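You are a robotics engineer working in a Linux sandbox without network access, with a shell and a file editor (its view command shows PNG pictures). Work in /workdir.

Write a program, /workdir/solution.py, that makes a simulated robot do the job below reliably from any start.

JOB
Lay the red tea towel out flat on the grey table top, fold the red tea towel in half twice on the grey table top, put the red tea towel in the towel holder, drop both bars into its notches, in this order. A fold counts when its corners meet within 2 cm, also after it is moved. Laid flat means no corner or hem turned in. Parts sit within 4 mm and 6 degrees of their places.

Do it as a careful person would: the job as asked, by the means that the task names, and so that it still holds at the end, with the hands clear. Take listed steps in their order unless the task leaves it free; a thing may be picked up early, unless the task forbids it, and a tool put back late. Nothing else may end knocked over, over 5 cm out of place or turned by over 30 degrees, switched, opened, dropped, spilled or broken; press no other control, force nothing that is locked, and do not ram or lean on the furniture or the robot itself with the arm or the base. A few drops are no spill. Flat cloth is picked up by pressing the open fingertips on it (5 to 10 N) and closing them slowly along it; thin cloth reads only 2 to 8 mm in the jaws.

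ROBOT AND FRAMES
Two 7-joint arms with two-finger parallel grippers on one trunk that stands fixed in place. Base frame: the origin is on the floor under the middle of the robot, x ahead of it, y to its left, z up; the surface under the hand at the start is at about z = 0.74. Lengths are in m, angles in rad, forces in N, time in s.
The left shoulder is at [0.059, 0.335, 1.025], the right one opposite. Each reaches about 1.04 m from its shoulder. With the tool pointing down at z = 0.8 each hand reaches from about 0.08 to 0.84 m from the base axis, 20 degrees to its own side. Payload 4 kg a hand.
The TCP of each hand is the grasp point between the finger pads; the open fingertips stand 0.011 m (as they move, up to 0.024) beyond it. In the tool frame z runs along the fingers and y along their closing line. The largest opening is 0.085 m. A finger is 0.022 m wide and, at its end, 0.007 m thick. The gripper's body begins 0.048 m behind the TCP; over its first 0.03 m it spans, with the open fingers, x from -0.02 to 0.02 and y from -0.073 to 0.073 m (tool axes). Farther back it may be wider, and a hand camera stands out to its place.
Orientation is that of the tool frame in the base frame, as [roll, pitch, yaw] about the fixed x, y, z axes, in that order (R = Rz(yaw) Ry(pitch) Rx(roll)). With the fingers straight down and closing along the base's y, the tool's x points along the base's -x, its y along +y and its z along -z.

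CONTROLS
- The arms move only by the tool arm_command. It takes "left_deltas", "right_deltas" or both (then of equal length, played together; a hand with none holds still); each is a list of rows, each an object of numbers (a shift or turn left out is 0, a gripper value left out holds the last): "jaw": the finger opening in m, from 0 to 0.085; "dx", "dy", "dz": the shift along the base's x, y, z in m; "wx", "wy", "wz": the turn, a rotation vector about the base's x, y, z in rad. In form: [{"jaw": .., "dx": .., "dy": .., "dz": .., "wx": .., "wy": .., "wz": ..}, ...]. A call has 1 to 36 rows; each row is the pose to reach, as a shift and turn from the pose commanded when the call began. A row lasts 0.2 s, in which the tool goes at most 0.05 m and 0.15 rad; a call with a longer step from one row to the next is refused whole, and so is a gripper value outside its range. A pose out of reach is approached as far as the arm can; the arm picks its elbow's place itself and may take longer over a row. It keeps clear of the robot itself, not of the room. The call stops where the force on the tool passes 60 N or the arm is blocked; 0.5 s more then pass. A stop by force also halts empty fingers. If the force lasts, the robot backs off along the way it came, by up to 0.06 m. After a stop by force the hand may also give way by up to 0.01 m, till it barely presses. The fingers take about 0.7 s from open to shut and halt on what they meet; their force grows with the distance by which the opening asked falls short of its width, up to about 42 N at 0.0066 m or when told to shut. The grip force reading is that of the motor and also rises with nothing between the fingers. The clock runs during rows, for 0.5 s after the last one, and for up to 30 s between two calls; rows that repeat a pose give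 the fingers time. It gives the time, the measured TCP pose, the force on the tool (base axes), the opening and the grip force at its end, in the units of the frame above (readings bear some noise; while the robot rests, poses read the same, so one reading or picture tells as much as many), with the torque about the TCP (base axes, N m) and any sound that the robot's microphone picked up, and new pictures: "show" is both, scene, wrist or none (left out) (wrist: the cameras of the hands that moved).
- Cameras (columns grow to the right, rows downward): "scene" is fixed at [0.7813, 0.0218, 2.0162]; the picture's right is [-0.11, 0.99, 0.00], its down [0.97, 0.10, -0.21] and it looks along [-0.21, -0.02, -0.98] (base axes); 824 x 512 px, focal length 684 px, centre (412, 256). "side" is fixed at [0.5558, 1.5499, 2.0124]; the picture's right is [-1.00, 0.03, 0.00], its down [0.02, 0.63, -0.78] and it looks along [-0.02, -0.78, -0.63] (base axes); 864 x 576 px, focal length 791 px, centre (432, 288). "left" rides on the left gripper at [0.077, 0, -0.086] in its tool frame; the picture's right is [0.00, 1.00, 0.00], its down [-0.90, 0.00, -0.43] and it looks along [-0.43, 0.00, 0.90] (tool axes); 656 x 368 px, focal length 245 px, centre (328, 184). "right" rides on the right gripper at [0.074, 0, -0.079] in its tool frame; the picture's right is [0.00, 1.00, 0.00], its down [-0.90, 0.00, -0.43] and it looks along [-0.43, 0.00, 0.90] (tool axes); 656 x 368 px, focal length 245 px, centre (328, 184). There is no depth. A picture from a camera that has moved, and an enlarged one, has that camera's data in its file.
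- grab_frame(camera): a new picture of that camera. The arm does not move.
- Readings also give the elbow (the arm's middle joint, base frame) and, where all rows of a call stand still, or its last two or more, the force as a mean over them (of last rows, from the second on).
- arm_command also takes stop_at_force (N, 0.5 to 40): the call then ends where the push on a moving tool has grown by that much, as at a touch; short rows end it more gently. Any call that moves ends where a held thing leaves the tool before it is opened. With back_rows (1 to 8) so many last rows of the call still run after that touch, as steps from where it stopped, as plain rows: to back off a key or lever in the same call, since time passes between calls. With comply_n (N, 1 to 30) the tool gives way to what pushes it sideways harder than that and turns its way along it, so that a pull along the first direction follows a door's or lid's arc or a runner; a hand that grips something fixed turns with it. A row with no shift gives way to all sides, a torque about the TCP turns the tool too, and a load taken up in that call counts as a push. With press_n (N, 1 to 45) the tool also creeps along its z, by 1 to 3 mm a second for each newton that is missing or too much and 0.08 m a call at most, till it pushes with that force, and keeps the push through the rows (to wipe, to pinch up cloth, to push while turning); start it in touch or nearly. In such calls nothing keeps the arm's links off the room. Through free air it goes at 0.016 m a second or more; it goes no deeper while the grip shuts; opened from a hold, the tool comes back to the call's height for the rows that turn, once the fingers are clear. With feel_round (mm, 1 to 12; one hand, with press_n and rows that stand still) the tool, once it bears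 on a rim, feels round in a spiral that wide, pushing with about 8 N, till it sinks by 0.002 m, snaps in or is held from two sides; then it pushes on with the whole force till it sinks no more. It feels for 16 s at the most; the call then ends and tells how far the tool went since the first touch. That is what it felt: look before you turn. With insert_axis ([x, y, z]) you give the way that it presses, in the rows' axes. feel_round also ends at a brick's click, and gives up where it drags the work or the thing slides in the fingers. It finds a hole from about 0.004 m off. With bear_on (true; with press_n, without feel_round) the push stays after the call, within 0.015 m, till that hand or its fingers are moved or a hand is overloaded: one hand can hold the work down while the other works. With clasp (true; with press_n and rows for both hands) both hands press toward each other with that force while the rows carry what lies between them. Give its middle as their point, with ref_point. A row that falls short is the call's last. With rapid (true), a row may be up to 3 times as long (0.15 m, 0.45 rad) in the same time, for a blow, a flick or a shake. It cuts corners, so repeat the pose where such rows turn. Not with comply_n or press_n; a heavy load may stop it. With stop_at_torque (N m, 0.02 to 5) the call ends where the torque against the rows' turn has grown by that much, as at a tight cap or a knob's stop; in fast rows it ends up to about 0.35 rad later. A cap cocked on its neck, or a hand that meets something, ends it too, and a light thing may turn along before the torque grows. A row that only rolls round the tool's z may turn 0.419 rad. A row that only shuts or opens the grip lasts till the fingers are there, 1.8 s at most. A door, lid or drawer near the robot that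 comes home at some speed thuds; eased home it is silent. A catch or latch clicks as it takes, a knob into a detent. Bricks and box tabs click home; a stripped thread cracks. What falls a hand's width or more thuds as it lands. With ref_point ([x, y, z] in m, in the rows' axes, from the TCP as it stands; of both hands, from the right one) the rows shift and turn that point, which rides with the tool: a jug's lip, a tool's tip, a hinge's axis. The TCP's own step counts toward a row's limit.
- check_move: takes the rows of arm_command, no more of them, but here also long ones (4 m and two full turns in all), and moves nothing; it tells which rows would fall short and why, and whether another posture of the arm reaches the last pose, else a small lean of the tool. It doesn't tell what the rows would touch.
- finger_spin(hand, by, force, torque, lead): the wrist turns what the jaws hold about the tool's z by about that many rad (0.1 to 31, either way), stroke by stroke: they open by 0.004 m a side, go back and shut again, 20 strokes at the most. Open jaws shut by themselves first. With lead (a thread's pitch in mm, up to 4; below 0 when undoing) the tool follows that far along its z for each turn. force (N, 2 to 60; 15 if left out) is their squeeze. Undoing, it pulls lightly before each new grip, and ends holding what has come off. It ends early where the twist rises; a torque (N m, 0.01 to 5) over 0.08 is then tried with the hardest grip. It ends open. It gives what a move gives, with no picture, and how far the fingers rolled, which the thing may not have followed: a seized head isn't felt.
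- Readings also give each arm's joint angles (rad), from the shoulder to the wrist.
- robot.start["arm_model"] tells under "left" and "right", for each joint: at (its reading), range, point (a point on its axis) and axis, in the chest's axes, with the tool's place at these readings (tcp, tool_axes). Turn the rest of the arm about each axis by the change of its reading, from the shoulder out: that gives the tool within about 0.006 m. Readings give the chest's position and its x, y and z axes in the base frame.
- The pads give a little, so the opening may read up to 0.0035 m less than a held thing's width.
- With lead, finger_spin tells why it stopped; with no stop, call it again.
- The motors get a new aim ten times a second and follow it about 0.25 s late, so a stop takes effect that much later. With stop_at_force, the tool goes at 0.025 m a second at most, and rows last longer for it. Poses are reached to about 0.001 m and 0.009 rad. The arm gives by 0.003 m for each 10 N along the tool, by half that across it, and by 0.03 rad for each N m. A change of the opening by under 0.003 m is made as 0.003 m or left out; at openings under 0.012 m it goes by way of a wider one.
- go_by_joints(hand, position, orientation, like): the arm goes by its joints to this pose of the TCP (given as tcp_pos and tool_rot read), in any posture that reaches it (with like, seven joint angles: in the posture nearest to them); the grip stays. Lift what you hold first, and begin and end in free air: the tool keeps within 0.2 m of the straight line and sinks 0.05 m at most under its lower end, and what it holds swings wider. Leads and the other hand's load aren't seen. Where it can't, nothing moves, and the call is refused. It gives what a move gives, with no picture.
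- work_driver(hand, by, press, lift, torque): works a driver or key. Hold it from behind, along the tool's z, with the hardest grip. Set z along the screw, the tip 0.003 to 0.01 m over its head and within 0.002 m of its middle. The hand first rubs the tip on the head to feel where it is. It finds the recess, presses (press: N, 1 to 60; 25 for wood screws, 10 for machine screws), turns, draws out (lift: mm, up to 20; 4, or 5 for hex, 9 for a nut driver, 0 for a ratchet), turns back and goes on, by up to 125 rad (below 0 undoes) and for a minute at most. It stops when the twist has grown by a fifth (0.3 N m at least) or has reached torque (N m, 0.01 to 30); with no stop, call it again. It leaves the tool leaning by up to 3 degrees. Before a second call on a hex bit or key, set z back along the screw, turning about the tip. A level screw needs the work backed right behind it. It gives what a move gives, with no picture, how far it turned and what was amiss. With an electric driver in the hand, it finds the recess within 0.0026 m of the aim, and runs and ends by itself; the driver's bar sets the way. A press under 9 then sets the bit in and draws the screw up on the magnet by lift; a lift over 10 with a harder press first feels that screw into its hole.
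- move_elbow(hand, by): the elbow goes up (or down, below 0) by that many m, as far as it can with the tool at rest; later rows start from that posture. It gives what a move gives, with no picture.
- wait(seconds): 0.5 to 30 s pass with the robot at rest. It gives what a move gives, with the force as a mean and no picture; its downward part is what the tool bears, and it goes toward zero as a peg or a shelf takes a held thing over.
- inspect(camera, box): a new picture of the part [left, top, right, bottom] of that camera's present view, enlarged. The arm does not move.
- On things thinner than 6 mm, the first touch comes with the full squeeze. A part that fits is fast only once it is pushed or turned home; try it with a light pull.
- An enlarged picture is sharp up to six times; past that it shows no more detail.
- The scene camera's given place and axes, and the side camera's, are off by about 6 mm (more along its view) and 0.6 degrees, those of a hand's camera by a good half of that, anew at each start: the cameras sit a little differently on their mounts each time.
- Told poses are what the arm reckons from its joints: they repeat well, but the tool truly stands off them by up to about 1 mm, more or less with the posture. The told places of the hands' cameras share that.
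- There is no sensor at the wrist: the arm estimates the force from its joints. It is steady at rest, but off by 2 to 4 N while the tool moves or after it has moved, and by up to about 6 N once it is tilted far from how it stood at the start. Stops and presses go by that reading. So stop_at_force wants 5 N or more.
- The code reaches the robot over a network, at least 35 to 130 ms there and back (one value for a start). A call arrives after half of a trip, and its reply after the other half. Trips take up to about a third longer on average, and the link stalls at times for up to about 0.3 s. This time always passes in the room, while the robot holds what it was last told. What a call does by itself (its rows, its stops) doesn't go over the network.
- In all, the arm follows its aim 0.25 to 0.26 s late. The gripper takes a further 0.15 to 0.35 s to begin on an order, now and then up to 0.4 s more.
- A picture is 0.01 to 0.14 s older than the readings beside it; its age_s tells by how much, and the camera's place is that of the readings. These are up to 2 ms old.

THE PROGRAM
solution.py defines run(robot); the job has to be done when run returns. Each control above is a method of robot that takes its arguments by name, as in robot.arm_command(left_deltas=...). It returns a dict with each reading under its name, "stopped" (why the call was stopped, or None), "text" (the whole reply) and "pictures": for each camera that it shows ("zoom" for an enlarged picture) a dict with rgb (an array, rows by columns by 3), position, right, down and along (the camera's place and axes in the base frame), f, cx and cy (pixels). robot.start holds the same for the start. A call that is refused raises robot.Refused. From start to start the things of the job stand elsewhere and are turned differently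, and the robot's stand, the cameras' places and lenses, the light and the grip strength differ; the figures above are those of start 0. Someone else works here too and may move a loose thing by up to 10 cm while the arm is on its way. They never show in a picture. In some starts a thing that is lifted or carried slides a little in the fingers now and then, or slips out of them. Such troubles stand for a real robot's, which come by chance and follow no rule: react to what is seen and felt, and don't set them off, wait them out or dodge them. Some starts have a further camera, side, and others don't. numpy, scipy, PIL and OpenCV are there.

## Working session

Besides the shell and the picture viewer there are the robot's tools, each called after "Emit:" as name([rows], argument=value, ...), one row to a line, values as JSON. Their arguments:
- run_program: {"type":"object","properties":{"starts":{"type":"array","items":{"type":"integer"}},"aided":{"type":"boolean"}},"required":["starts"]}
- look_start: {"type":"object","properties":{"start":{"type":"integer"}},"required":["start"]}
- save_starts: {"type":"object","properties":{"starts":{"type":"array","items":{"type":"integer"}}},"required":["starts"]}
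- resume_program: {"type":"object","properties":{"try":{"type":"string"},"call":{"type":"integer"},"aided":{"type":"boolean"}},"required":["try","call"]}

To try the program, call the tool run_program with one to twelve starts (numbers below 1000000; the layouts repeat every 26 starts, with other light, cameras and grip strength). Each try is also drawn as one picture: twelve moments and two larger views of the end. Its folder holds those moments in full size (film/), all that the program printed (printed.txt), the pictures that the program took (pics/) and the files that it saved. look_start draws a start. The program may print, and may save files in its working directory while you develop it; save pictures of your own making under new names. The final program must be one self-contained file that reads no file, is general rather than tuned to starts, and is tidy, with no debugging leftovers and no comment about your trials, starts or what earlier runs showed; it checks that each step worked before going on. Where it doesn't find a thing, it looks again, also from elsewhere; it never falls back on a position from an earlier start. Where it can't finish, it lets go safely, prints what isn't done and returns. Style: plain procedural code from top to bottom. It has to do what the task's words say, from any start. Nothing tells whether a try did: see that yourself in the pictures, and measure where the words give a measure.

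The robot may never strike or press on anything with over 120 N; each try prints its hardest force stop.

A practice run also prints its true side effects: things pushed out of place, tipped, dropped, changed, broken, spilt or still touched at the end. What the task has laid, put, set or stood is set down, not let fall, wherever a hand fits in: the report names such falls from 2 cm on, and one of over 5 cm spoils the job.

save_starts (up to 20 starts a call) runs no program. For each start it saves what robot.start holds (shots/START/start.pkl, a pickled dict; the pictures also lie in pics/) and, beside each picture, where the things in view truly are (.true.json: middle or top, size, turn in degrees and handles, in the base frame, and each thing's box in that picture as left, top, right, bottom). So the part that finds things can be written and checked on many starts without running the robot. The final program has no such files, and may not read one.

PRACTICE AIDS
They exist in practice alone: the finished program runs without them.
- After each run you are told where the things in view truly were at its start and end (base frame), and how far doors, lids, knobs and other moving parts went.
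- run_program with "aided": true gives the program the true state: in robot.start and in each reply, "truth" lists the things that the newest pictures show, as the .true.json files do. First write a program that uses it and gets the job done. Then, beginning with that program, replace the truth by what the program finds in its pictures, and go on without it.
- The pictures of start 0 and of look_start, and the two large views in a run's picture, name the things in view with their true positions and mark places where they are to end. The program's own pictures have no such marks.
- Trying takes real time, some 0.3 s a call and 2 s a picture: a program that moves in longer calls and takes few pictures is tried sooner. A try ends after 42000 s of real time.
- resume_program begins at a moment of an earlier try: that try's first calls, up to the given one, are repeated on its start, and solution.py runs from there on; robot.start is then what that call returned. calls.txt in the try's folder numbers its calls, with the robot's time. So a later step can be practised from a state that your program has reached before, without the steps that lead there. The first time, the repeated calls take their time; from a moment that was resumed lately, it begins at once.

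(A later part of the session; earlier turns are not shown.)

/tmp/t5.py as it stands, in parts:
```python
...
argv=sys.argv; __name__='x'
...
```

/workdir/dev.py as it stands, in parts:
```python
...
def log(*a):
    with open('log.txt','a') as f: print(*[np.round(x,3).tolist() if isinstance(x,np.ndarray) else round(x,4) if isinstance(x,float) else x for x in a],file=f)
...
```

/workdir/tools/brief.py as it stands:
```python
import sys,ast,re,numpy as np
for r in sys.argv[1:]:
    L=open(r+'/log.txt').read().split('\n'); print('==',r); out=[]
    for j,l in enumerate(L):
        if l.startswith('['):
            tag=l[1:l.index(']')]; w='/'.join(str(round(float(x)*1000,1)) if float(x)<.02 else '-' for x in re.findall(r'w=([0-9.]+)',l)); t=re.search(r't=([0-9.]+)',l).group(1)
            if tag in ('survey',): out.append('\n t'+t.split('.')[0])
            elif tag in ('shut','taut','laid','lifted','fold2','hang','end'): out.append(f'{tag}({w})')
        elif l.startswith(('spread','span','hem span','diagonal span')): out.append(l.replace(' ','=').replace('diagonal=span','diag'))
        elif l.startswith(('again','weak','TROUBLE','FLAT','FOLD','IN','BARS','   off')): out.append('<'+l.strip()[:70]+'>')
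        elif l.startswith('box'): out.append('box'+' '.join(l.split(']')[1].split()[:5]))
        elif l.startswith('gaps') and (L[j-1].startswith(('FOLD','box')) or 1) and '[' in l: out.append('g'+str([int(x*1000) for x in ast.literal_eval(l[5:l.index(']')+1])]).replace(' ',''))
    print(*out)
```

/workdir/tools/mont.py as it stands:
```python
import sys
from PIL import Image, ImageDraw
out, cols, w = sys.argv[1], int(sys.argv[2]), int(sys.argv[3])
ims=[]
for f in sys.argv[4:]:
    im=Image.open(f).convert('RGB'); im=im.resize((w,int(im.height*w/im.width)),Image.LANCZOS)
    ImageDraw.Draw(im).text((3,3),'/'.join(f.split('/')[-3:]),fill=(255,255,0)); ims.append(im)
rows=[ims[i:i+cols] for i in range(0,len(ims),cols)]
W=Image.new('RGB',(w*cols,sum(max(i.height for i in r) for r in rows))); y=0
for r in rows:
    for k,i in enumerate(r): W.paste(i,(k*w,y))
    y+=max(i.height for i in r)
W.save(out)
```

```bash
cd /workdir/keep077/077_start1; python3 ../../tools/mont.py /workdir/pics/m1.jpg 4 1800 v01_survey.jpg v02_closer.jpg v03_strip.jpg v06_twist.jpg v09_survey.jpg v12_closer.jpg v13_survey.jpg v15_closer.jpg v16_survey.jpg v18_closer.jpg v20_measure.jpg v22_closer.jpg; cd ../077_start5;  python3 ../../tools/mont.py /workdir/pics/m2.jpg 4 1800 v01_survey.jpg v05_twist.jpg v15_survey.jpg v19_twist.jpg v22_survey.jpg v24_closel.jpg v25_closer.jpg v26_survey.jpg v27_closel.jpg v28_closer.jpg v30_measure.jpg v34_measure.jpg
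```

```text
(no output)
```

View /workdir/pics/m1.jpg

```text
read_image /workdir/pics/m1.jpg failed: ret.returncode=1, ret.stderr=b'convert: the picture is 7200x5406 pixels; each side may be at most 4096\n'
```

```bash
cd /workdir/keep077/077_start1; python3 ../../tools/mont.py /workdir/pics/m1.jpg 4 480 v01_survey.jpg v02_closer.jpg v03_strip.jpg v06_twist.jpg v09_survey.jpg v12_closer.jpg v13_survey.jpg v15_closer.jpg v16_survey.jpg v18_closer.jpg v20_measure.jpg v22_closer.jpg; cd ../077_start5;  python3 ../../tools/mont.py /workdir/pics/m2.jpg 4 480 v01_survey.jpg v05_twist.jpg v15_survey.jpg v19_twist.jpg v22_survey.jpg v24_closel.jpg v25_closer.jpg v26_survey.jpg v27_closel.jpg v28_closer.jpg v30_measure.jpg v34_measure.jpg
```

```text
(no output)
```

View /workdir/pics/m1.jpg

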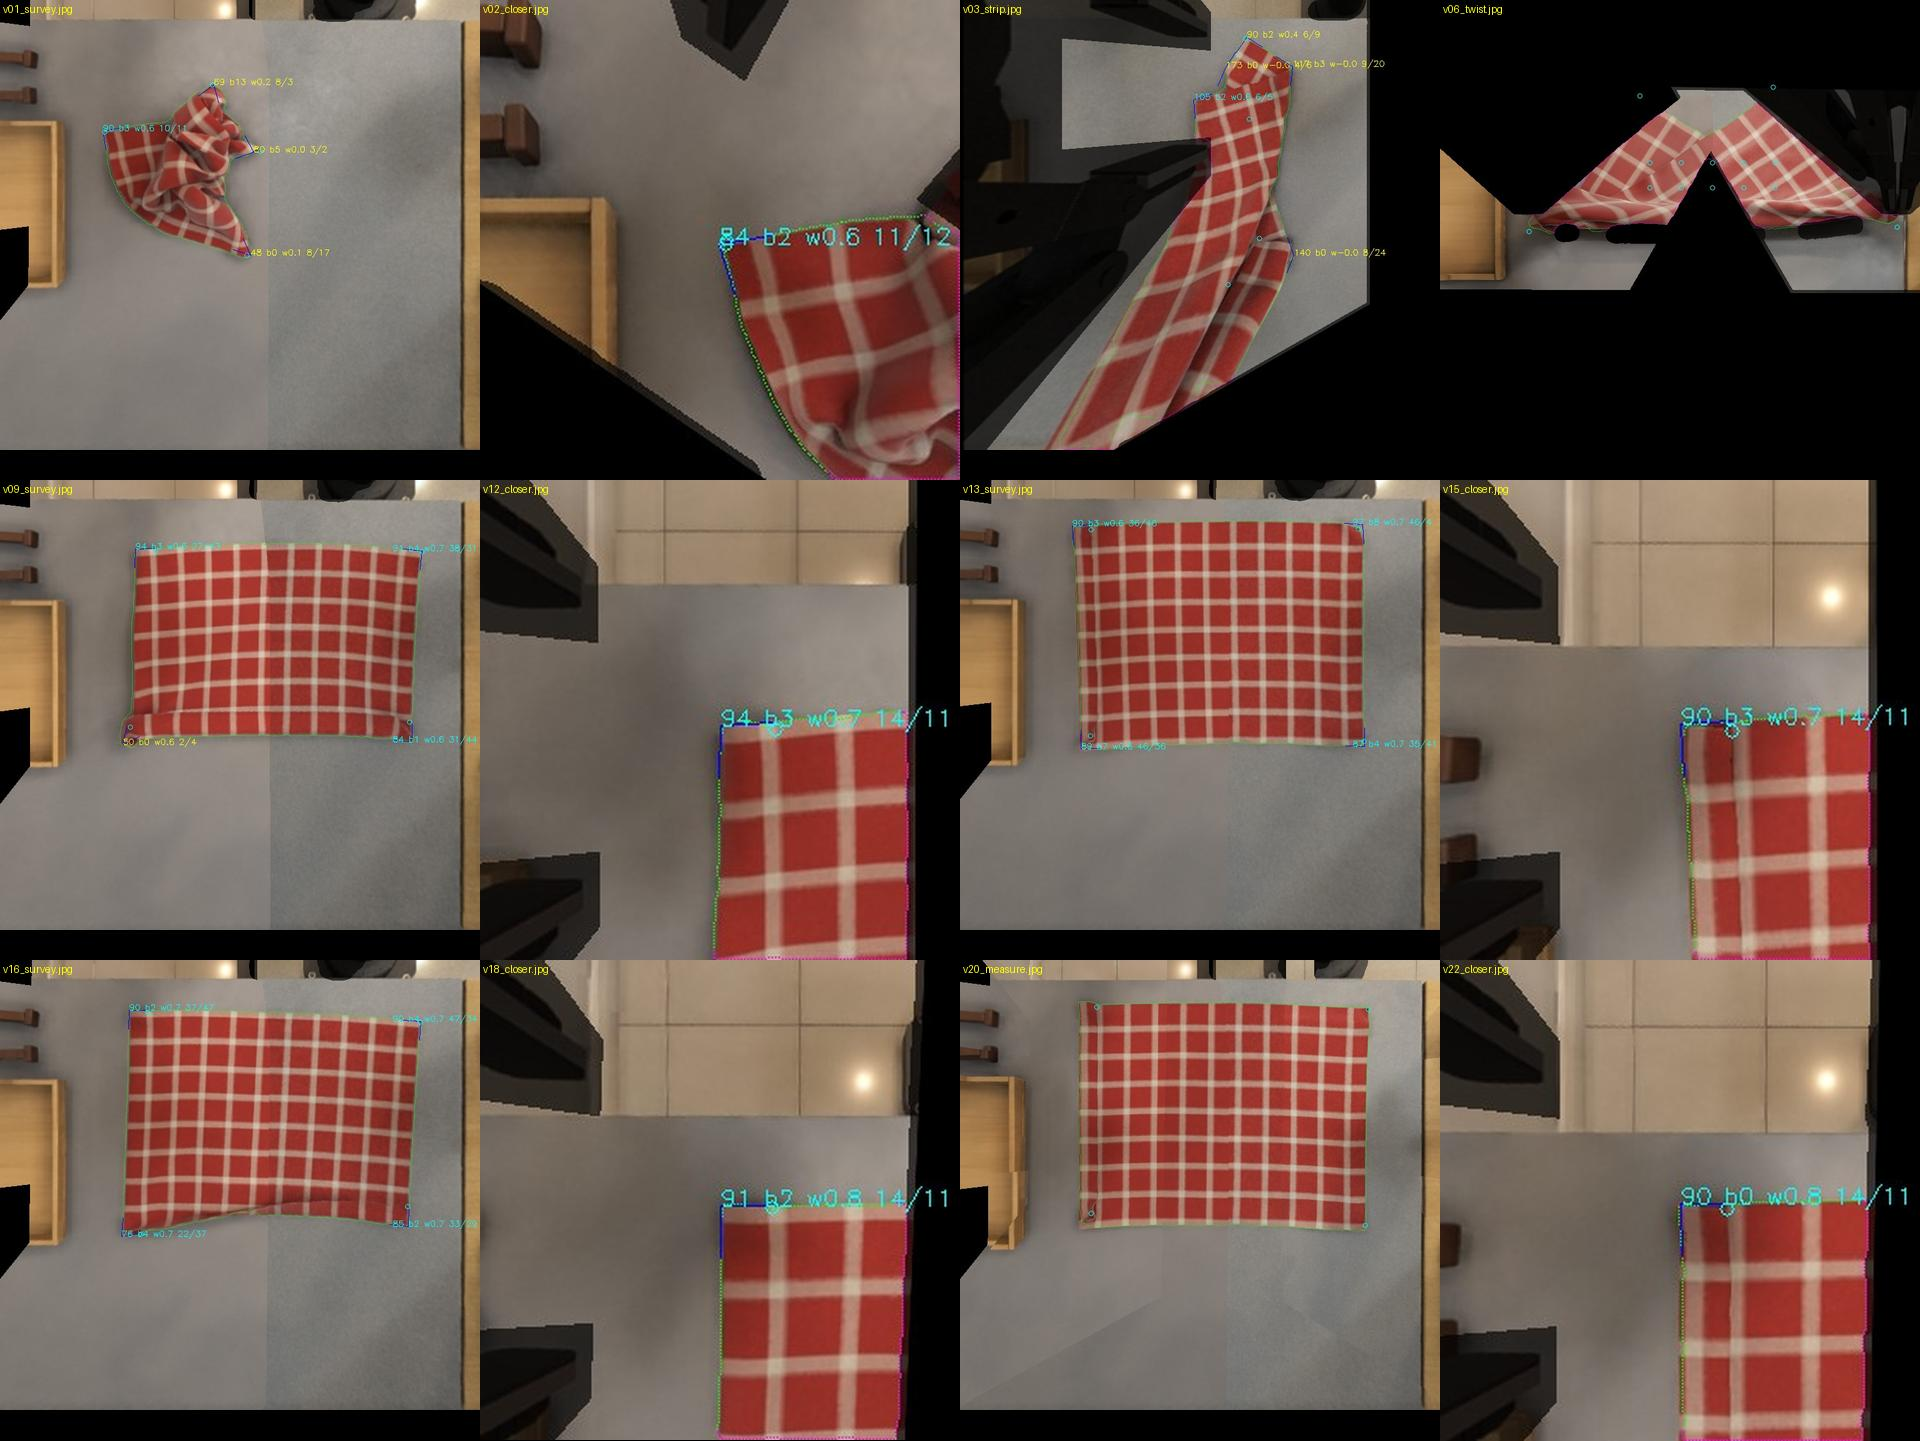

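View /workdir/pics/m2.jpg

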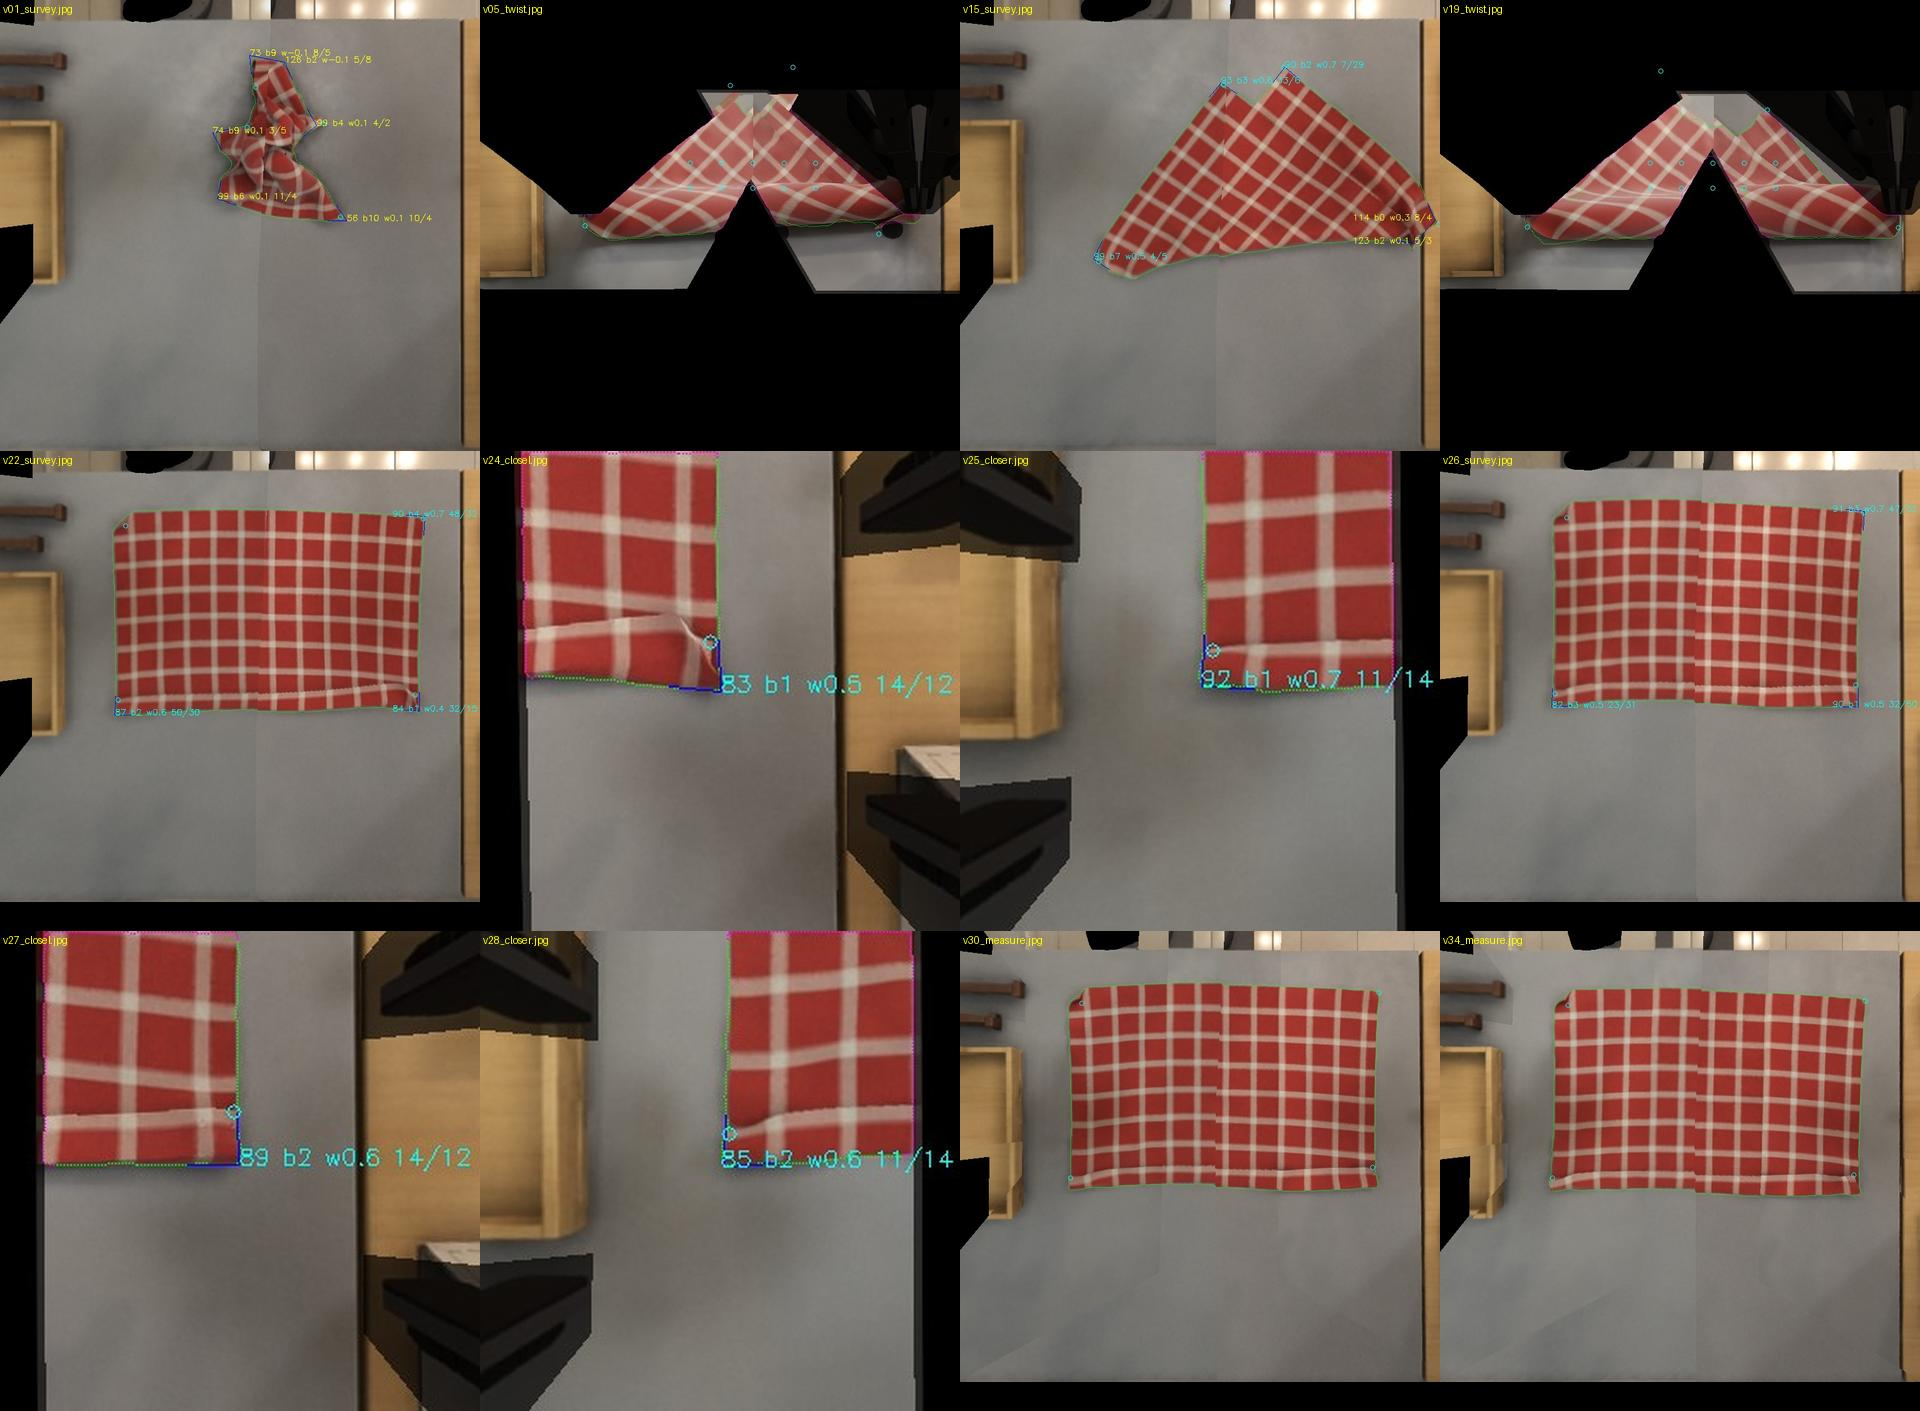

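```bash
cd /workdir; for s in 0 2 7 8 11 13 14 16 18; do python3 tools/brief.py keep077/077_start$s | sed 's/<off[^>]*>//g' | cut -c1-900; done
```

```text
== keep077/077_start0

 t13 spread=0.2043 shut(2.3/-) hang(2.3/-) shut(2.3/2.3)   diag=0.5873 taut(2.3/2.3) laid(2.3/2.3) shut(2.3/1.7)   hem=span=0.4352 taut(2.3/1.7) laid(2.3/1.7) 
 t96 spread=0.9507 
 t117 spread=0.9575 shut(6.3/6.9) laid(1.7/2.3) 
 t144 spread=1.0107 shut(3.3/2.3) laid(2.6/2.3) 
 t179 spread=1.0246 box89.6 0.4927 0.357 0.0089 0.0044 g[341,347,490,484,604,589] box89.8 0.4908 0.3557 0.0051 0.0059 <FLAT> shut(2.3/2.6) hang(2.3/2.6) laid(2.3/2.6) <FOLD1> 
 t213 box89.9 0.495 0.1781 0.0073 0.0078 g[25,4,498,485,498,485] box89.7 0.4932 0.1762 0.0074 0.0086 shut(-/2.6) <FOLD2> g[10,2,14,2,13,4] box-89.8 0.2476 0.1786 0.0034 0.0042 shut(-/4.0) g[10,2,14,2,12,4] g[7,1,12,4,10,6] <IN> g[7,1,12,4,10,6] box-91.8 0.2456 0.1782 0.003 0.0027 <BARS> end(-/-) g[7,1,12,4,10,6]
== keep077/077_start2

 t15 spread=0.1857 shut(-/1.5) <weak> shut(-/2.5) hang(-/2.5) shut(1.5/2.5) <weak> shut(2.5/2.5)   diag=0.5805 taut(2.5/2.5) laid(2.5/2.5) shut(2.5/2.5)   hem=span=0.428 taut(2.5/2.5) laid(2.5/2.5) 
 t125 spread=0.8107 
 t146 spread=0.8103 shut(3.5/2.5) laid(2.5/2.5) 
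 t175 spread=0.9345 shut(2.5/2.0) laid(2.5/2.0) 
 t208 spread=1.0227 box90.0 0.4933 0.3551 0.0084 0.0068 g[349,346,476,496,607,588] box90.1 0.4904 0.3535 0.0069 0.0064 <FLAT> shut(4.0/1.5) <weak> shut(2.5/4.0) hang(2.5/2.7) laid(2.5/2.7) <FOLD1> 
 t249 box90.0 0.5007 0.1767 0.0093 0.0071 g[11,20,493,495,506,482] box90.0 0.497 0.1743 0.0089 0.0069 shut(-/4.7) 
 t316 spread=0.1874 shut(-/2.7) hang(-/2.7) shut(7.5/2.7)   diag=0.433 taut(3.5/2.7) laid(2.7/2.7) hang(2.7/-) shut(2.7/2.5)   diag=0.4533 taut(3.2/2.5) laid(2.7/2.5) hang(-/2.5) shut(2.5/2.5)   diag=0.5356 taut(2.5/2.5) laid(2.5/2.5) shut(2.0/2.5)   hem=span=0.4664 taut(2.0/2.5) laid(2.0/2.5) 
 t495 spread=0.7909 shut(2.5/6.0) <TROUBLE time cap>     end(-/-) g[164,104,30,84,90,170]
== keep077/077_start7

 t15 spread=0.207 shut(2.4/-) hang(2.4/-) shut(2.4/2.4)   diag=0.5889 taut(2.4/2.4) laid(2.4/2.4) shut(2.4/2.0)   hem=span=0.436 taut(2.4/2.0) laid(2.4/1.6) 
 t97 spread=0.88 
 t122 spread=0.8673 shut(2.4/2.0) laid(2.4/2.0) 
 t157 spread=1.0176 shut(2.4/2.4) laid(2.4/2.4) 
 t190 spread=1.0266 box86.9 0.4955 0.3553 0.004 0.0056 g[353,347,482,497,606,598] box86.9 0.4926 0.3535 0.0044 0.0062 <FLAT> shut(2.8/2.4) hang(2.8/2.4) laid(2.8/2.4) <FOLD1> 
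 t225 box89.9 0.498 0.1797 0.0067 0.0056 g[9,5,495,495,499,491] box89.9 0.495 0.1774 0.0055 0.0074 shut(-/4.8) <FOLD2> g[7,5,12,4,10,7] box-88.7 0.239 0.1845 0.0054 0.0083 shut(-/4.4) g[8,4,12,4,10,8] g[7,1,12,6,12,6] <IN> g[7,1,12,6,12,6] box-90.3 0.2452 0.1812 0.0048 0.0033 <again: no loose bar is seen> <again: no loose bar is seen> <again: no loose bar is seen> <again: no loose bar is seen> <again: no loose bar is seen> <again: no loose bar is seen> <TROUBLE time cap> end(-/-) g[7,1,12,6,12,6]
== keep077/077_start8

 t15 spread=0.2056 shut(-/2.4) hang(-/2.0) shut(2.0/2.0)   diag=0.5849 taut(2.0/2.4) laid(2.0/2.4) shut(2.0/2.0)   hem=span=0.4279 taut(2.0/2.4) laid(2.0/2.4) 
 t104 spread=0.8837 
 t124 spread=0.8799 shut(4.1/2.4) laid(2.4/2.4) 
 t156 spread=1.0239 shut(7.7/7.7) laid(2.0/2.4) 
 t190 spread=1.0055 box91.5 0.4905 0.3516 0.0069 0.0078 g[343,343,496,474,605,584] box91.6 0.4879 0.3511 0.0076 0.0087 <FLAT> shut(2.4/3.2) hang(2.4/2.0) laid(2.4/2.0) <FOLD1> 
 t222 box88.2 0.4965 0.1854 0.0122 0.0093 g[12,29,497,488,494,492] box88.3 0.496 0.1847 0.0121 0.009 
 t229 spread=0.5392 shut(2.0/4.1)   <weak> 
 t252 spread=0.5374 shut(10.4/3.2) laid(10.0/3.2) 
 t279 spread=0.6383 shut(1.5/-) <weak> shut(2.0/-) hang(2.0/-) shut(2.0/2.0)   diag=0.5749 taut(2.0/1.5) laid(2.0/1.5) shut(2.4/1.5)   hem=span=0.4385 taut(2.7/1.5) laid(2.7/1.5) 
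 t376 spread=0.9273 shut(5.3/2.4) laid(2.0/2.4) 
 t407 spread=0.9414 shut(4.4/2.0) laid(2.0/2.0) 
 t432 spread=1.0176 box91.5 0.4933 0.3536 0.0092 0.0057 g[351,343,497,472,605,588] box91.6 0.4908 0.3528 0.0091 0.0062 shut(2.4/4.4) laid(2.4/2.7) 
 t460 spread=1.027 box89.7 0.4945 0.3576 0.0092 0.004 g[342,341,489,479,597,588] box89.9 0.493 0.3585 0.0087 0.0045 shut(7.7/2.4) laid(7.1/2.4) 
 t489 spread=1.0091 box92.9 0.4878 0.3526 0.0095 0.0084 g[346,342,497,479,601,593] box92.9 0.4862 0.3516 0.0096 0.009 <FLAT> shut(2.0/2.7) hang(2.0/2.4) <TROUBLE time cap> end(-/-) g[31,34,341,336,348,327]
== keep077/077_start11

 t15 spread=0.2055 shut(-/2.0) hang(-/2.0) shut(6.4/2.0)  <weak> shut(2.4/2.0) diag=0.592 taut(3.2/2.4) laid(2.8/2.4) shut(2.4/2.0)   hem=span=0.4564 taut(2.8/2.4) laid(2.4/2.4) 
 t115 spread=0.8723 
 t138 spread=0.8757 shut(2.4/2.4) laid(2.4/2.4) 
 t170 spread=0.9464 shut(2.0/3.2) laid(2.0/3.2) 
 t203 spread=1.014 box93.0 0.4937 0.3535 0.0094 0.0076 g[346,345,496,479,603,592] box93.0 0.4914 0.353 0.0093 0.0074 <FLAT> shut(2.4/2.0) hang(2.0/2.0) laid(2.0/2.0) <FOLD1> 
 t229 box88.0 0.5 0.1847 0.0105 0.0062 g[10,32,492,491,487,496] box88.1 0.498 0.1832 0.0101 0.0067 shut(-/5.6) <FOLD2> g[9,169,143,24,26,146] box-90.8 0.2394 0.1821 0.007 0.0133 shut(-/6.4) g[8,168,143,23,26,147] g[9,165,144,23,25,150] <IN> g[9,166,144,23,26,150] box-89.6 0.2428 0.1857 0.0057 0.0051  <again: no loose bar is seen> <again: no loose bar is seen> <again: no loose bar is seen> <again: no loose bar is seen> <again: no loose bar is seen> <TROUBLE time cap> end(-/-) g[9,166,144,23,26,150]
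== keep077/077_start13

 t16 spread=0.1926 shut(-/2.1) hang(-/2.1) shut(2.1/2.1)   diag=0.5732 taut(2.1/2.1) laid(2.1/2.1) shut(2.1/2.1)   hem=span=0.426 taut(2.1/2.1) laid(2.1/2.1) 
 t103 spread=0.9285 
 t129 spread=0.9238 shut(3.6/2.4) laid(2.7/2.4) 
 t154 spread=1.0259 shut(2.4/2.4) laid(2.4/2.4) 
 t189 spread=1.0163 box88.9 0.4907 0.3558 0.007 0.008 g[340,342,498,480,600,592] box88.8 0.4888 0.3552 0.0072 0.008 <FLAT> shut(3.3/4.5) hang(2.7/2.1) laid(2.7/2.1) <FOLD1> 
 t217 box89.9 0.4941 0.1802 0.0103 0.0071 g[3,3,497,498,499,496] box89.8 0.492 0.1777 0.0091 0.0076 shut(-/4.8) <FOLD2> g[2,8,9,17,16,10] box-88.7 0.2457 0.1788 0.0059 0.0053 shut(-/4.5) g[2,18,9,22,21,11] g[2,23,8,26,23,9] <IN> g[2,23,8,26,24,9] box-90.8 0.2458 0.1791 0.0072 0.0046  <BARS> end(-/-) g[2,23,8,26,24,9]
== keep077/077_start14

 t11 spread=0.19 shut(1.7/-) hang(1.7/-) shut(1.7/1.7)   diag=0.5774 taut(1.7/1.9) laid(1.7/1.9) shut(1.7/1.7)   hem=span=0.4342 taut(1.7/1.7) laid(1.7/1.7) 
 t96 spread=0.9189 
 t119 spread=0.9081 shut(2.4/2.4) laid(2.4/2.4) 
 t146 spread=1.0304 shut(6.0/2.4)   <weak> 
 t168 spread=1.0188 shut(1.9/2.9) laid(1.9/2.4) 
 t194 spread=1.0367 box89.6 0.4989 0.3573 0.0048 0.0026 g[345,353,489,490,601,601] box89.7 0.495 0.3553 0.0036 0.0042 <FLAT> shut(4.1/2.9) hang(2.4/2.9) laid(2.4/2.9) <FOLD1> 
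 t224 box90.0 0.4999 0.1799 0.0065 0.0065 g[13,5,498,490,497,491] box89.9 0.4969 0.1774 0.0058 0.007 shut(-/3.6) <FOLD2> g[11,3,14,2,13,4] box-89.8 0.2491 0.1776 0.0027 0.0035 shut(-/4.1) g[11,3,14,2,12,4] g[10,2,13,3,11,5] <IN> g[10,2,13,3,11,5] box-90.9 0.2467 0.1774 0.0024 0.0019 <TROUBLE time cap> end(-/-) g[10,2,13,3,11,4]
== keep077/077_start16

 t14 spread=0.1725 shut(2.9/-) hang(2.9/-) shut(2.9/1.6) <weak> shut(2.9/3.2)   diag=0.5762 taut(2.3/3.6) laid(2.3/3.2) shut(2.3/2.0)   hem=span=0.4471 taut(2.3/2.0) laid(2.3/2.0) 
 t108 spread=0.8627 
 t130 spread=0.8735 shut(2.3/-) hang(2.3/-) shut(2.3/2.0)   diag=0.5794 taut(2.3/2.0) laid(2.3/2.0) shut(2.0/2.0)   hem=span=0.4288 taut(2.0/2.0) laid(2.0/2.0) 
 t215 spread=0.8724 shut(2.0/2.9) laid(2.0/2.9) 
 t242 spread=1.0275 shut(2.3/2.9) laid(2.3/2.9) 
 t276 spread=1.0213 box87.8 0.4954 0.3536 0.0097 0.0052 g[341,349,491,479,607,583] box87.8 0.4929 0.3518 0.0096 0.0051 shut(2.3/2.3) laid(2.0/2.3) 
 t304 spread=1.0293 box89.1 0.4969 0.3561 0.0092 0.0031 g[331,355,481,488,598,588] box89.1 0.4949 0.3551 0.0072 0.0043 <FLAT> shut(3.2/2.3) hang(2.3/2.3) laid(2.3/2.3) <FOLD1> 
 t335 box90.1 0.499 0.1796 0.0086 0.0051 g[16,6,494,487,498,483] box90.1 0.4979 0.1776 0.0094 0.0072 shut(-/4.8) <FOLD2> g[17,4,20,5,17,5] box-88.5 0.246 0.1796 0.0042 0.0053 shut(-/4.0) g[16,4,18,6,16,6] g[16,3,19,4,17,3] <IN> g[16,3,19,4,17,3] box-92.3 0.2467 0.1788 0.0038 0.0036   <BARS> end(-/-) g[16,3,19,4,17,3]
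== keep077/077_start18

 t15 spread=0.2081 shut(1.7/-) hang(1.7/-) shut(1.7/2.0) diag=0.5914 taut(1.7/2.0) laid(1.7/2.0) shut(2.4/1.7)   hem=span=0.425 taut(2.4/2.0) laid(2.4/1.7) 
 t108 spread=0.7932 shut(2.4/2.4) laid(2.4/2.4) 
 t135 spread=1.0322 
 t157 spread=1.0265 shut(2.7/2.0) laid(2.7/2.0) 
 t192 spread=1.0291 box93.6 0.497 0.3558 0.0075 0.0056 g[347,350,478,496,602,596] box93.6 0.4959 0.3538 0.0067 0.007 <FLAT> shut(3.1/0.7) <weak> shut(2.4/2.4) hang(2.4/2.4) laid(2.4/2.4) <FOLD1> 
 t231 box90.2 0.5009 0.1804 0.005 0.0066 g[4,6,492,495,497,490] box90.1 0.498 0.1786 0.0057 0.0071 shut(-/6.1)  <FOLD2> g[6,6,14,10,10,16] box-88.0 0.2431 0.1805 0.0075 0.0064 shut(-/3.7) g[12,6,14,10,14,14] g[20,6,27,10,25,15] <IN> g[20,6,27,10,25,15] box-88.8 0.2468 0.1813 0.0047 0.0059 <BARS> end(-/-) g[20,6,27,10,25,15]
```

```bash
cd /workdir; cat > tools/f1.py <<'E'
import sys,ast,re,numpy as np
np.set_printoptions(suppress=True,linewidth=200)
for r in sys.argv[1:]:
    L=open(r+'/log.txt').read().split('\n')
    for j,l in enumerate(L):
        if l.startswith('FLAT'):
            print('==',r)
            k=max(i for i in range(j) if L[i].startswith('[survey'))
            n=0
            for i in range(k,len(L)):
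                if L[i].startswith('['):
                    tag=L[i][1:L[i].index(']')]
                    c=np.array(ast.literal_eval(L[i+1].strip()[:L[i+1].strip().index(']]')+2])); c[:,2]-=.74
                    tips=[np.array(ast.literal_eval(x)) for x in re.findall(r'[lr]:(\[[^\]]*\])',L[i])]
                    print(f'{tag:7}',(c*1000).round().astype(int).tolist(),L[i+1].split(']]')[1][:14],[ (t*1000-[0,0,740]).round().astype(int).tolist() for t in tips] if tag!='survey' else '')
                    if tag=='survey':
                        n+=1
                        if n==2: break
E
python3 tools/f1.py keep077/077_start{0,2,7,8,11,13,14,16,18}
```

```text
== keep077/077_start0
survey  [[727, -30, 13], [386, -21, 19], [379, 463, 1], [726, 460, 15]]  0.99 0.759  
shut    [[714, -33, 11], [403, -21, 19], [396, 468, 1], [712, 464, 14]]  0.93 0.76  [[557, 446, 2], [554, -12, 2]]
hang    [[562, -66, 50], [531, -51, 53], [568, 431, 48], [577, 429, 55]]  0.14 0.963  [[554, 408, 210], [554, -44, 211]]
over    [[212, -64, -80], [174, -52, -79], [203, 433, -78], [221, 428, -73]]  0.11 0.834  [[195, 410, 80], [194, -46, 80]]
laid    [[372, -68, 1], [379, -55, 21], [372, 430, 5], [374, 430, 1]]  0.49 0.763  [[533, 410, 10], [533, -46, 9]]
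survey  [[372, -68, 1], [379, -55, 21], [372, 430, 5], [374, 430, 1]]  0.51 0.761  
== keep077/077_start2
survey  [[732, 51, 12], [383, 51, 1], [383, -445, 1], [728, -425, 18]]  0.98 0.758  
shut    [[719, 55, 9], [399, 43, 1], [418, -453, 1], [715, -432, 18]]  0.9 0.759  [[556, 33, 1], [557, -424, 2]]
shut    [[708, 55, 8], [408, 47, 1], [412, -450, 1], [706, -434, 18]]  0.88 0.767  [[555, 26, 1], [556, -417, 1]]
hang    [[572, 84, 52], [564, 75, 56], [564, -419, 67], [583, -398, 57]]  0.15 0.964  [[555, 62, 210], [554, -378, 210]]
over    [[319, 84, -78], [311, 75, -75], [307, -419, -64], [329, -398, -72]]  0.16 0.833  [[293, 64, 79], [293, -378, 79]]
laid    [[379, 86, 3], [380, 76, 4], [392, -420, 5], [377, -407, 2]]  0.49 0.764  [[533, 63, 10], [534, -380, 10]]
survey  [[379, 86, 3], [380, 75, 4], [392, -420, 5], [377, -407, 2]]  0.5 0.76  
== keep077/077_start7
survey  [[731, -226, 7], [378, -211, 8], [406, 285, 1], [752, 256, 1]]  0.99 0.751  
shut    [[716, -230, 4], [395, -211, 8], [422, 285, 1], [740, 262, 1]]  0.93 0.761  [[581, 254, 2], [555, -205, 2]]
hang    [[572, -274, 47], [560, -274, 47], [573, 219, 48], [573, 215, 47]]  0.11 0.962  [[566, 198, 208], [565, -257, 210]]
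over    [[208, -277, -80], [192, -275, -81], [215, 219, -77], [216, 213, -77]]  0.12 0.834  [[193, 199, 80], [194, -259, 80]]
laid    [[374, -278, 3], [372, -274, 10], [373, 221, 6], [371, 217, 5]]  0.5 0.763  [[533, 198, 11], [533, -258, 10]]
survey  [[374, -278, 3], [371, -274, 10], [373, 221, 6], [371, 217, 5]]  0.51 0.751  
== keep077/077_start8
survey  [[374, 257, 1], [717, 245, 11], [734, -229, 1], [391, -239, 1]]  0.97 0.751  
shut    [[411, 265, 1], [707, 250, 11], [723, -236, 1], [406, -230, 1]]  0.9 0.763  [[547, 240, 2], [560, -214, 2]]
hang    [[565, 229, 58], [575, 214, 57], [557, -263, 26], [557, -265, 56]]  0.12 0.959  [[552, 205, 210], [552, -245, 209]]
over    [[196, 229, -69], [209, 213, -76], [192, -264, -105], [189, -265, -75]]  0.12 0.828  [[188, 205, 80], [188, -246, 81]]
laid    [[386, 232, 6], [376, 226, 1], [358, -262, 13], [385, -266, 2]]  0.5 0.76  [[532, 206, 11], [533, -246, 10]]
survey  [[385, 231, 7], [376, 226, 1], [358, -262, 13], [385, -266, 2]]  0.51 0.756  
== keep077/077_start8
survey  [[369, 241, 1], [715, 247, 13], [741, -231, 1], [400, -255, 1]]  0.97 0.753  
shut    [[405, 249, 1], [703, 248, 13], [727, -242, 1], [423, -247, 1]]  0.89 0.762  [[543, 229, 2], [566, -223, 1]]
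hang    [[577, 224, 55], [584, 213, 57], [566, -273, 48], [557, -270, 65]]  0.13 0.959  [[553, 205, 209], [553, -244, 210]]
end     [[542, 233, 3], [511, 232, 2], [411, -89, 1], [385, -70, 12]]  0.27 0.784  [[584, 256, 249], [656, -233, 250]]
== keep077/077_start11
survey  [[373, 94, 1], [719, 101, 5], [750, -377, 9], [406, -401, 1]]  0.97 0.75  
shut    [[394, 93, 1], [707, 104, 6], [743, -388, 6], [433, -402, 1]]  0.91 0.761  [[548, 84, 2], [573, -373, 2]]
hang    [[564, 133, 50], [573, 132, 58], [584, -356, 34], [569, -361, 71]]  0.13 0.96  [[559, 116, 209], [560, -337, 209]]
over    [[292, 132, -79], [302, 132, -71], [312, -356, -96], [300, -362, -57]]  0.12 0.831  [[287, 116, 80], [288, -340, 81]]
laid    [[385, 136, 13], [381, 137, 6], [360, -353, 1], [392, -359, 2]]  0.5 0.766  [[533, 117, 11], [532, -339, 10]]
survey  [[384, 134, 15], [382, 138, 6], [357, -352, 1], [388, -358, 3]]  0.51 0.764  
== keep077/077_start13
survey  [[385, 440, 3], [724, 423, 19], [721, -57, 14], [379, -58, 1]]  0.98 0.759  
shut    [[403, 441, 1], [714, 429, 20], [716, -65, 9], [394, -57, 1]]  0.93 0.76  [[562, 416, 2], [553, -38, 3]]
hang    [[568, 433, 49], [581, 428, 58], [580, -57, 49], [568, -58, 47]]  0.14 0.962  [[555, 408, 210], [556, -41, 210]]
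over    [[253, 434, -79], [265, 429, -71], [265, -58, -80], [254, -58, -82]]  0.14 0.833  [[239, 410, 80], [239, -43, 80]]
laid    [[372, 434, 5], [373, 433, 2], [372, -65, 1], [372, -63, 3]]  0.49 0.763  [[533, 409, 11], [533, -43, 11]]
survey  [[372, 434, 5], [373, 433, 2], [372, -65, 1], [372, -63, 3]]  0.5 0.757  
== keep077/077_start14
survey  [[798, -72, 14], [453, -68, 10], [455, 422, 4], [808, 417, 1]]  0.99 0.754  
shut    [[786, -76, 13], [470, -70, 10], [471, 422, 3], [795, 421, 1]]  0.94 0.76  [[631, 402, 2], [628, -59, 2]]
hang    [[633, -129, 53], [616, -123, 49], [626, 367, 45], [629, 366, 45]]  0.1 0.962  [[626, 346, 210], [626, -110, 210]]
over    [[353, -128, -76], [337, -123, -82], [341, 366, -85], [342, 366, -84]]  0.11 0.833  [[337, 348, 80], [338, -112, 79]]
laid    [[416, -130, 1], [417, -124, 12], [414, 366, 6], [415, 367, 1]]  0.49 0.763  [[576, 348, 10], [576, -112, 10]]
survey  [[416, -131, 1], [417, -124, 12], [414, 366, 6], [415, 367, 1]]  0.5 0.754  
== keep077/077_start16
survey  [[713, -35, 16], [382, -24, 10], [383, 464, 1], [737, 445, 1]]  0.99 0.756  
shut    [[703, -37, 16], [399, -23, 10], [398, 466, 1], [722, 451, 1]]  0.93 0.758  [[557, 444, 2], [550, -19, 1]]
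hang    [[567, -79, 60], [541, -73, 56], [549, 415, 47], [549, 407, 45]]  0.12 0.963  [[551, 395, 210], [552, -63, 210]]
over    [[311, -79, -69], [285, -73, -74], [293, 416, -84], [293, 407, -85]]  0.1 0.834  [[292, 397, 80], [291, -64, 81]]
laid    [[377, -83, 1], [382, -72, 11], [371, 415, 8], [374, 411, 5]]  0.49 0.764  [[532, 396, 11], [533, -64, 10]]
survey  [[377, -83, 1], [382, -72, 11], [371, 415, 8], [374, 411, 5]]  0.5 0.753  
== keep077/077_start18
survey  [[845, -24, 13], [499, -51, 2], [466, 444, 2], [816, 453, 13]]  0.98 0.755  
shut    [[834, -30, 10], [515, -49, 2], [482, 448, 1], [800, 458, 13]]  0.92 0.755  [[642, 437, 2], [670, -24, 2]]
shut    [[829, -29, 10], [514, -47, 1], [482, 449, 2], [796, 459, 13]]  0.92 0.757  [[642, 433, 2], [670, -19, 2]]
hang    [[668, -67, 48], [661, -69, 51], [664, 425, 49], [673, 416, 53]]  0.1 0.963  [[654, 397, 210], [654, -49, 209]]
over    [[403, -68, -81], [394, -70, -78], [400, 425, -81], [409, 417, -77]]  0.1 0.834  [[387, 399, 80], [388, -51, 80]]
laid    [[470, -72, 5], [467, -69, 4], [465, 426, 3], [468, 421, 1]]  0.49 0.764  [[626, 399, 10], [626, -51, 10]]
survey  [[470, -71, 5], [467, -69, 4], [465, 426, 2], [468, 421, 1]]  0.51 0.75  
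```

```bash
cd /workdir; grep -H SIDES keep077/077_start*/log.txt | sed 's/keep077.077_start//; s/.log.txt:SIDES//' | cut -c1-150 | sort -k2,2 -s; sed -n '/FOLD1/,/spread/p' keep077/077_start2/log.txt | cut -c1-260 | head -40
```

```text
0 first fold [0.492, 0.178] len l/r [0.007, -0.002] br behind/ahead [-0.0, 0.002] [0.025, 0.004, 0.498, 0.485, 0.498, 0.485] [[0.372, -0.068, 0.741], 
11 first fold [0.492, 0.176] len l/r [0.004, 0.0] br behind/ahead [0.011, -0.005] [0.01, 0.032, 0.492, 0.491, 0.487, 0.496] [[0.384, 0.134, 0.755], [0
13 first fold [0.49, 0.178] len l/r [0.011, -0.004] br behind/ahead [-0.002, 0.001] [0.003, 0.003, 0.497, 0.498, 0.499, 0.496] [[0.372, 0.434, 0.745],
14 first fold [0.496, 0.178] len l/r [0.004, -0.001] br behind/ahead [0.001, 0.002] [0.013, 0.005, 0.498, 0.49, 0.497, 0.491] [[0.416, -0.131, 0.741],
16 first fold [0.496, 0.178] len l/r [0.005, 0.0] br behind/ahead [-0.001, 0.002] [0.016, 0.006, 0.494, 0.487, 0.498, 0.483] [[0.377, -0.083, 0.741], 
18 first fold [0.497, 0.177] len l/r [0.004, -0.0] br behind/ahead [0.002, 0.003] [0.004, 0.006, 0.492, 0.495, 0.497, 0.49] [[0.47, -0.071, 0.745], [0
2 first fold [0.491, 0.177] len l/r [0.017, 0.002] br behind/ahead [-0.004, -0.001] [0.011, 0.02, 0.493, 0.495, 0.506, 0.482] [[0.379, 0.086, 0.743], 
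7 first fold [0.494, 0.177] len l/r [0.007, -0.0] br behind/ahead [0.003, 0.001] [0.009, 0.005, 0.495, 0.495, 0.499, 0.491] [[0.374, -0.278, 0.743], [
8 first fold [0.489, 0.176] len l/r [0.006, 0.004] br behind/ahead [0.016, -0.002] [0.012, 0.029, 0.497, 0.488, 0.494, 0.492] [[0.385, 0.231, 0.747], 
0 second fold [0.245, 0.178] len l/r [0.001, 0.005] br behind/ahead [0.002, 0.002] [0.01, 0.002, 0.014, 0.002, 0.013, 0.004] [[0.368, 0.429, 0.754], [
11 second fold [0.246, 0.176] len l/r [-0.005, -0.0] br behind/ahead [0.006, 0.009] [0.009, 0.169, 0.143, 0.024, 0.026, 0.146] [[0.379, 0.134, 0.752],
13 second fold [0.244, 0.178] len l/r [0.002, 0.006] br behind/ahead [0.002, 0.003] [0.002, 0.008, 0.009, 0.017, 0.016, 0.01] [[0.369, 0.431, 0.742], 
14 second fold [0.248, 0.178] len l/r [0.002, 0.001] br behind/ahead [0.001, 0.004] [0.011, 0.003, 0.014, 0.002, 0.013, 0.004] [[0.412, 0.359, 0.755],
16 second fold [0.247, 0.178] len l/r [-0.006, 0.006] br behind/ahead [0.003, 0.004] [0.017, 0.004, 0.02, 0.005, 0.017, 0.005] [[0.367, 0.41, 0.759], 
18 second fold [0.248, 0.177] len l/r [-0.013, 0.005] br behind/ahead [0.003, 0.004] [0.006, 0.006, 0.014, 0.01, 0.01, 0.016] [[0.458, 0.424, 0.751], 
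7 second fold [0.246, 0.177] len l/r [-0.013, 0.004] br behind/ahead [0.008, 0.008] [0.007, 0.005, 0.012, 0.004, 0.01, 0.007] [[0.362, 0.215, 0.747], 
0 towel in the holder [0.245, 0.178] len l/r [0.001, 0.004] br behind/ahead [0.004, -0.001] [0.007, 0.001, 0.012, 0.004, 0.01, 0.006] [[0.439, -0.143,
11 towel in the holder [0.246, 0.176] len l/r [-0.006, 0.0] br behind/ahead [0.014, 0.012] [0.009, 0.166, 0.144, 0.023, 0.026, 0.15] [[0.544, -0.498, 
13 towel in the holder [0.244, 0.178] len l/r [-0.0, 0.007] br behind/ahead [0.009, -0.005] [0.002, 0.023, 0.008, 0.026, 0.024, 0.009] [[0.488, -0.195
14 towel in the holder [0.248, 0.178] len l/r [-0.0, 0.001] br behind/ahead [0.002, -0.001] [0.01, 0.002, 0.013, 0.003, 0.011, 0.005] [[0.589, -0.2, 0
16 towel in the holder [0.247, 0.178] len l/r [-0.0, 0.003] br behind/ahead [0.007, -0.003] [0.016, 0.003, 0.019, 0.004, 0.017, 0.003] [[0.54, -0.151,
18 towel in the holder [0.248, 0.177] len l/r [-0.001, 0.003] br behind/ahead [0.013, -0.004] [0.02, 0.006, 0.027, 0.01, 0.025, 0.015] [[0.621, -0.17,
7 towel in the holder [0.246, 0.177] len l/r [-0.003, 0.001] br behind/ahead [0.008, 0.001] [0.007, 0.001, 0.012, 0.006, 0.012, 0.006] [[0.428, -0.343
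FOLD1
[survey] t=249.7 real=2408 l:[0.5, -0.034, 1.103] y90 w=0.0853 F=[-0.4, 1.7, 1.3] r:[0.5, -0.346, 1.104] y270 w=0.0853 F=[-0.4, -1.4, 0.2]
       [[0.379, 0.086, 0.743], [0.38, 0.075, 0.744], [0.392, -0.42, 0.745], [0.377, -0.407, 0.742]] 0.5 0.76 
box [0.459, -0.167] 90.0 0.5007 0.1767 0.0093 0.0071 [0.007, 0.013, 0.004, 0.006] [0.514, 0.189] free 1.0
gaps [0.011, 0.02, 0.493, 0.495, 0.506, 0.482]
box [0.459, -0.167] 90.0 0.497 0.1743 0.0089 0.0069 [0.004, 0.013, 0.005, 0.005] [0.509, 0.187] free 1.0
SIDES first fold [0.491, 0.177] len l/r [0.017, 0.002] br behind/ahead [-0.004, -0.001] [0.011, 0.02, 0.493, 0.495, 0.506, 0.482] [[0.379, 0.086, 0.743], [0.38, 0.075, 0.744], [0.392, -0.42, 0.745], [0.377, -0.407, 0.742]]
corner [0.551, -0.415] [0.549, -0.414]
[shut] t=261.0 real=2476 l:[0.39, 0.165, 0.99] y180 w=0.0853 F=[-0.7, -0.3, -0.6] r:[0.528, -0.396, 0.742] y270 w=0.0047 F=[2.7, 0.7, 7.1]
       [[0.378, 0.086, 0.743], [0.38, 0.075, 0.744], [0.393, -0.42, 0.744], [0.378, -0.407, 0.743]] 0.5 0.757 
flap K-guess [0.025, 0.009, 0.014] [-0.025, -0.054, -0.037] lean [-0.001, 0.404]
   elbow left -1.035 -0.7128 -0.719 1.7 None
   elbow left -1.035 0.1352 0.106 4.6 None
in K-guess [0.022, 0.01, 0.014] [-0.023, -0.054, -0.037] lean [-0.001, 0.404]
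down K-guess [0.009, 0.01, 0.015] [-0.022, -0.054, -0.037] lean [-0.001, 0.404]
K K-guess [0.003, 0.006, 0.017] [-0.022, -0.055, -0.038] lean [-0.001, 0.404]
[K] t=281.9 real=2694 l:[0.388, -0.005, 0.808] y110 w=0.0015 F=[1.7, 1.3, -0.3] r:[0.396, -0.046, 0.955] y92 w=0.0025 F=[0.5, -0.5, 1.2]
       [[0.376, 0.076, 0.744], [0.379, 0.065, 0.744], [0.391, 0.029, 0.835], [0.366, -0.032, 0.78]] 0.25 0.961 
in K-guess [0.022, 0.01, 0.014] [-0.023, -0.054, -0.037] lean [-0.001, 0.404]
down K-guess [0.011, 0.011, 0.015] [-0.022, -0.053, -0.037] lean [-0.001, 0.404]
K K-guess [0.001, 0.009, 0.019] [-0.022, -0.054, -0.038] lean [-0.001, 0.404]
[K] t=291.2 real=2791 l:[0.388, -0.016, 0.804] y110 w=0.0015 F=[1.8, 2.9, -0.1] r:[0.396, -0.046, 0.955] y92 w=0.0025 F=[0.0, -0.4, 1.2]
       [[0.376, 0.076, 0.744], [0.379, 0.065, 0.744], [0.389, 0.032, 0.837], [0.366, -0.031, 0.78]] 0.25 0.961 
AGAIN: the hanging corners are not firmly held
   elbow left 1.354 0.9324 0.878 2.1 None
   elbow left 1.354 0.0294 0.044 5.1 None
[survey] t=316.3 real=3010 l:[0.5, -0.034, 1.103] y90 w=0.0853 F=[-1.2, 0.3, -0.4] r:[0.5, -0.346, 1.103] y270 w=0.0853 F=[0.9, -0.3, -0.4]
       [[0.496, -0.218, 0.746], [0.501, -0.179, 0.741], [0.613, -0.129, 0.746], [0.567, -0.169, 0.782]] 0.18 0.789 
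spread 0.1874
```

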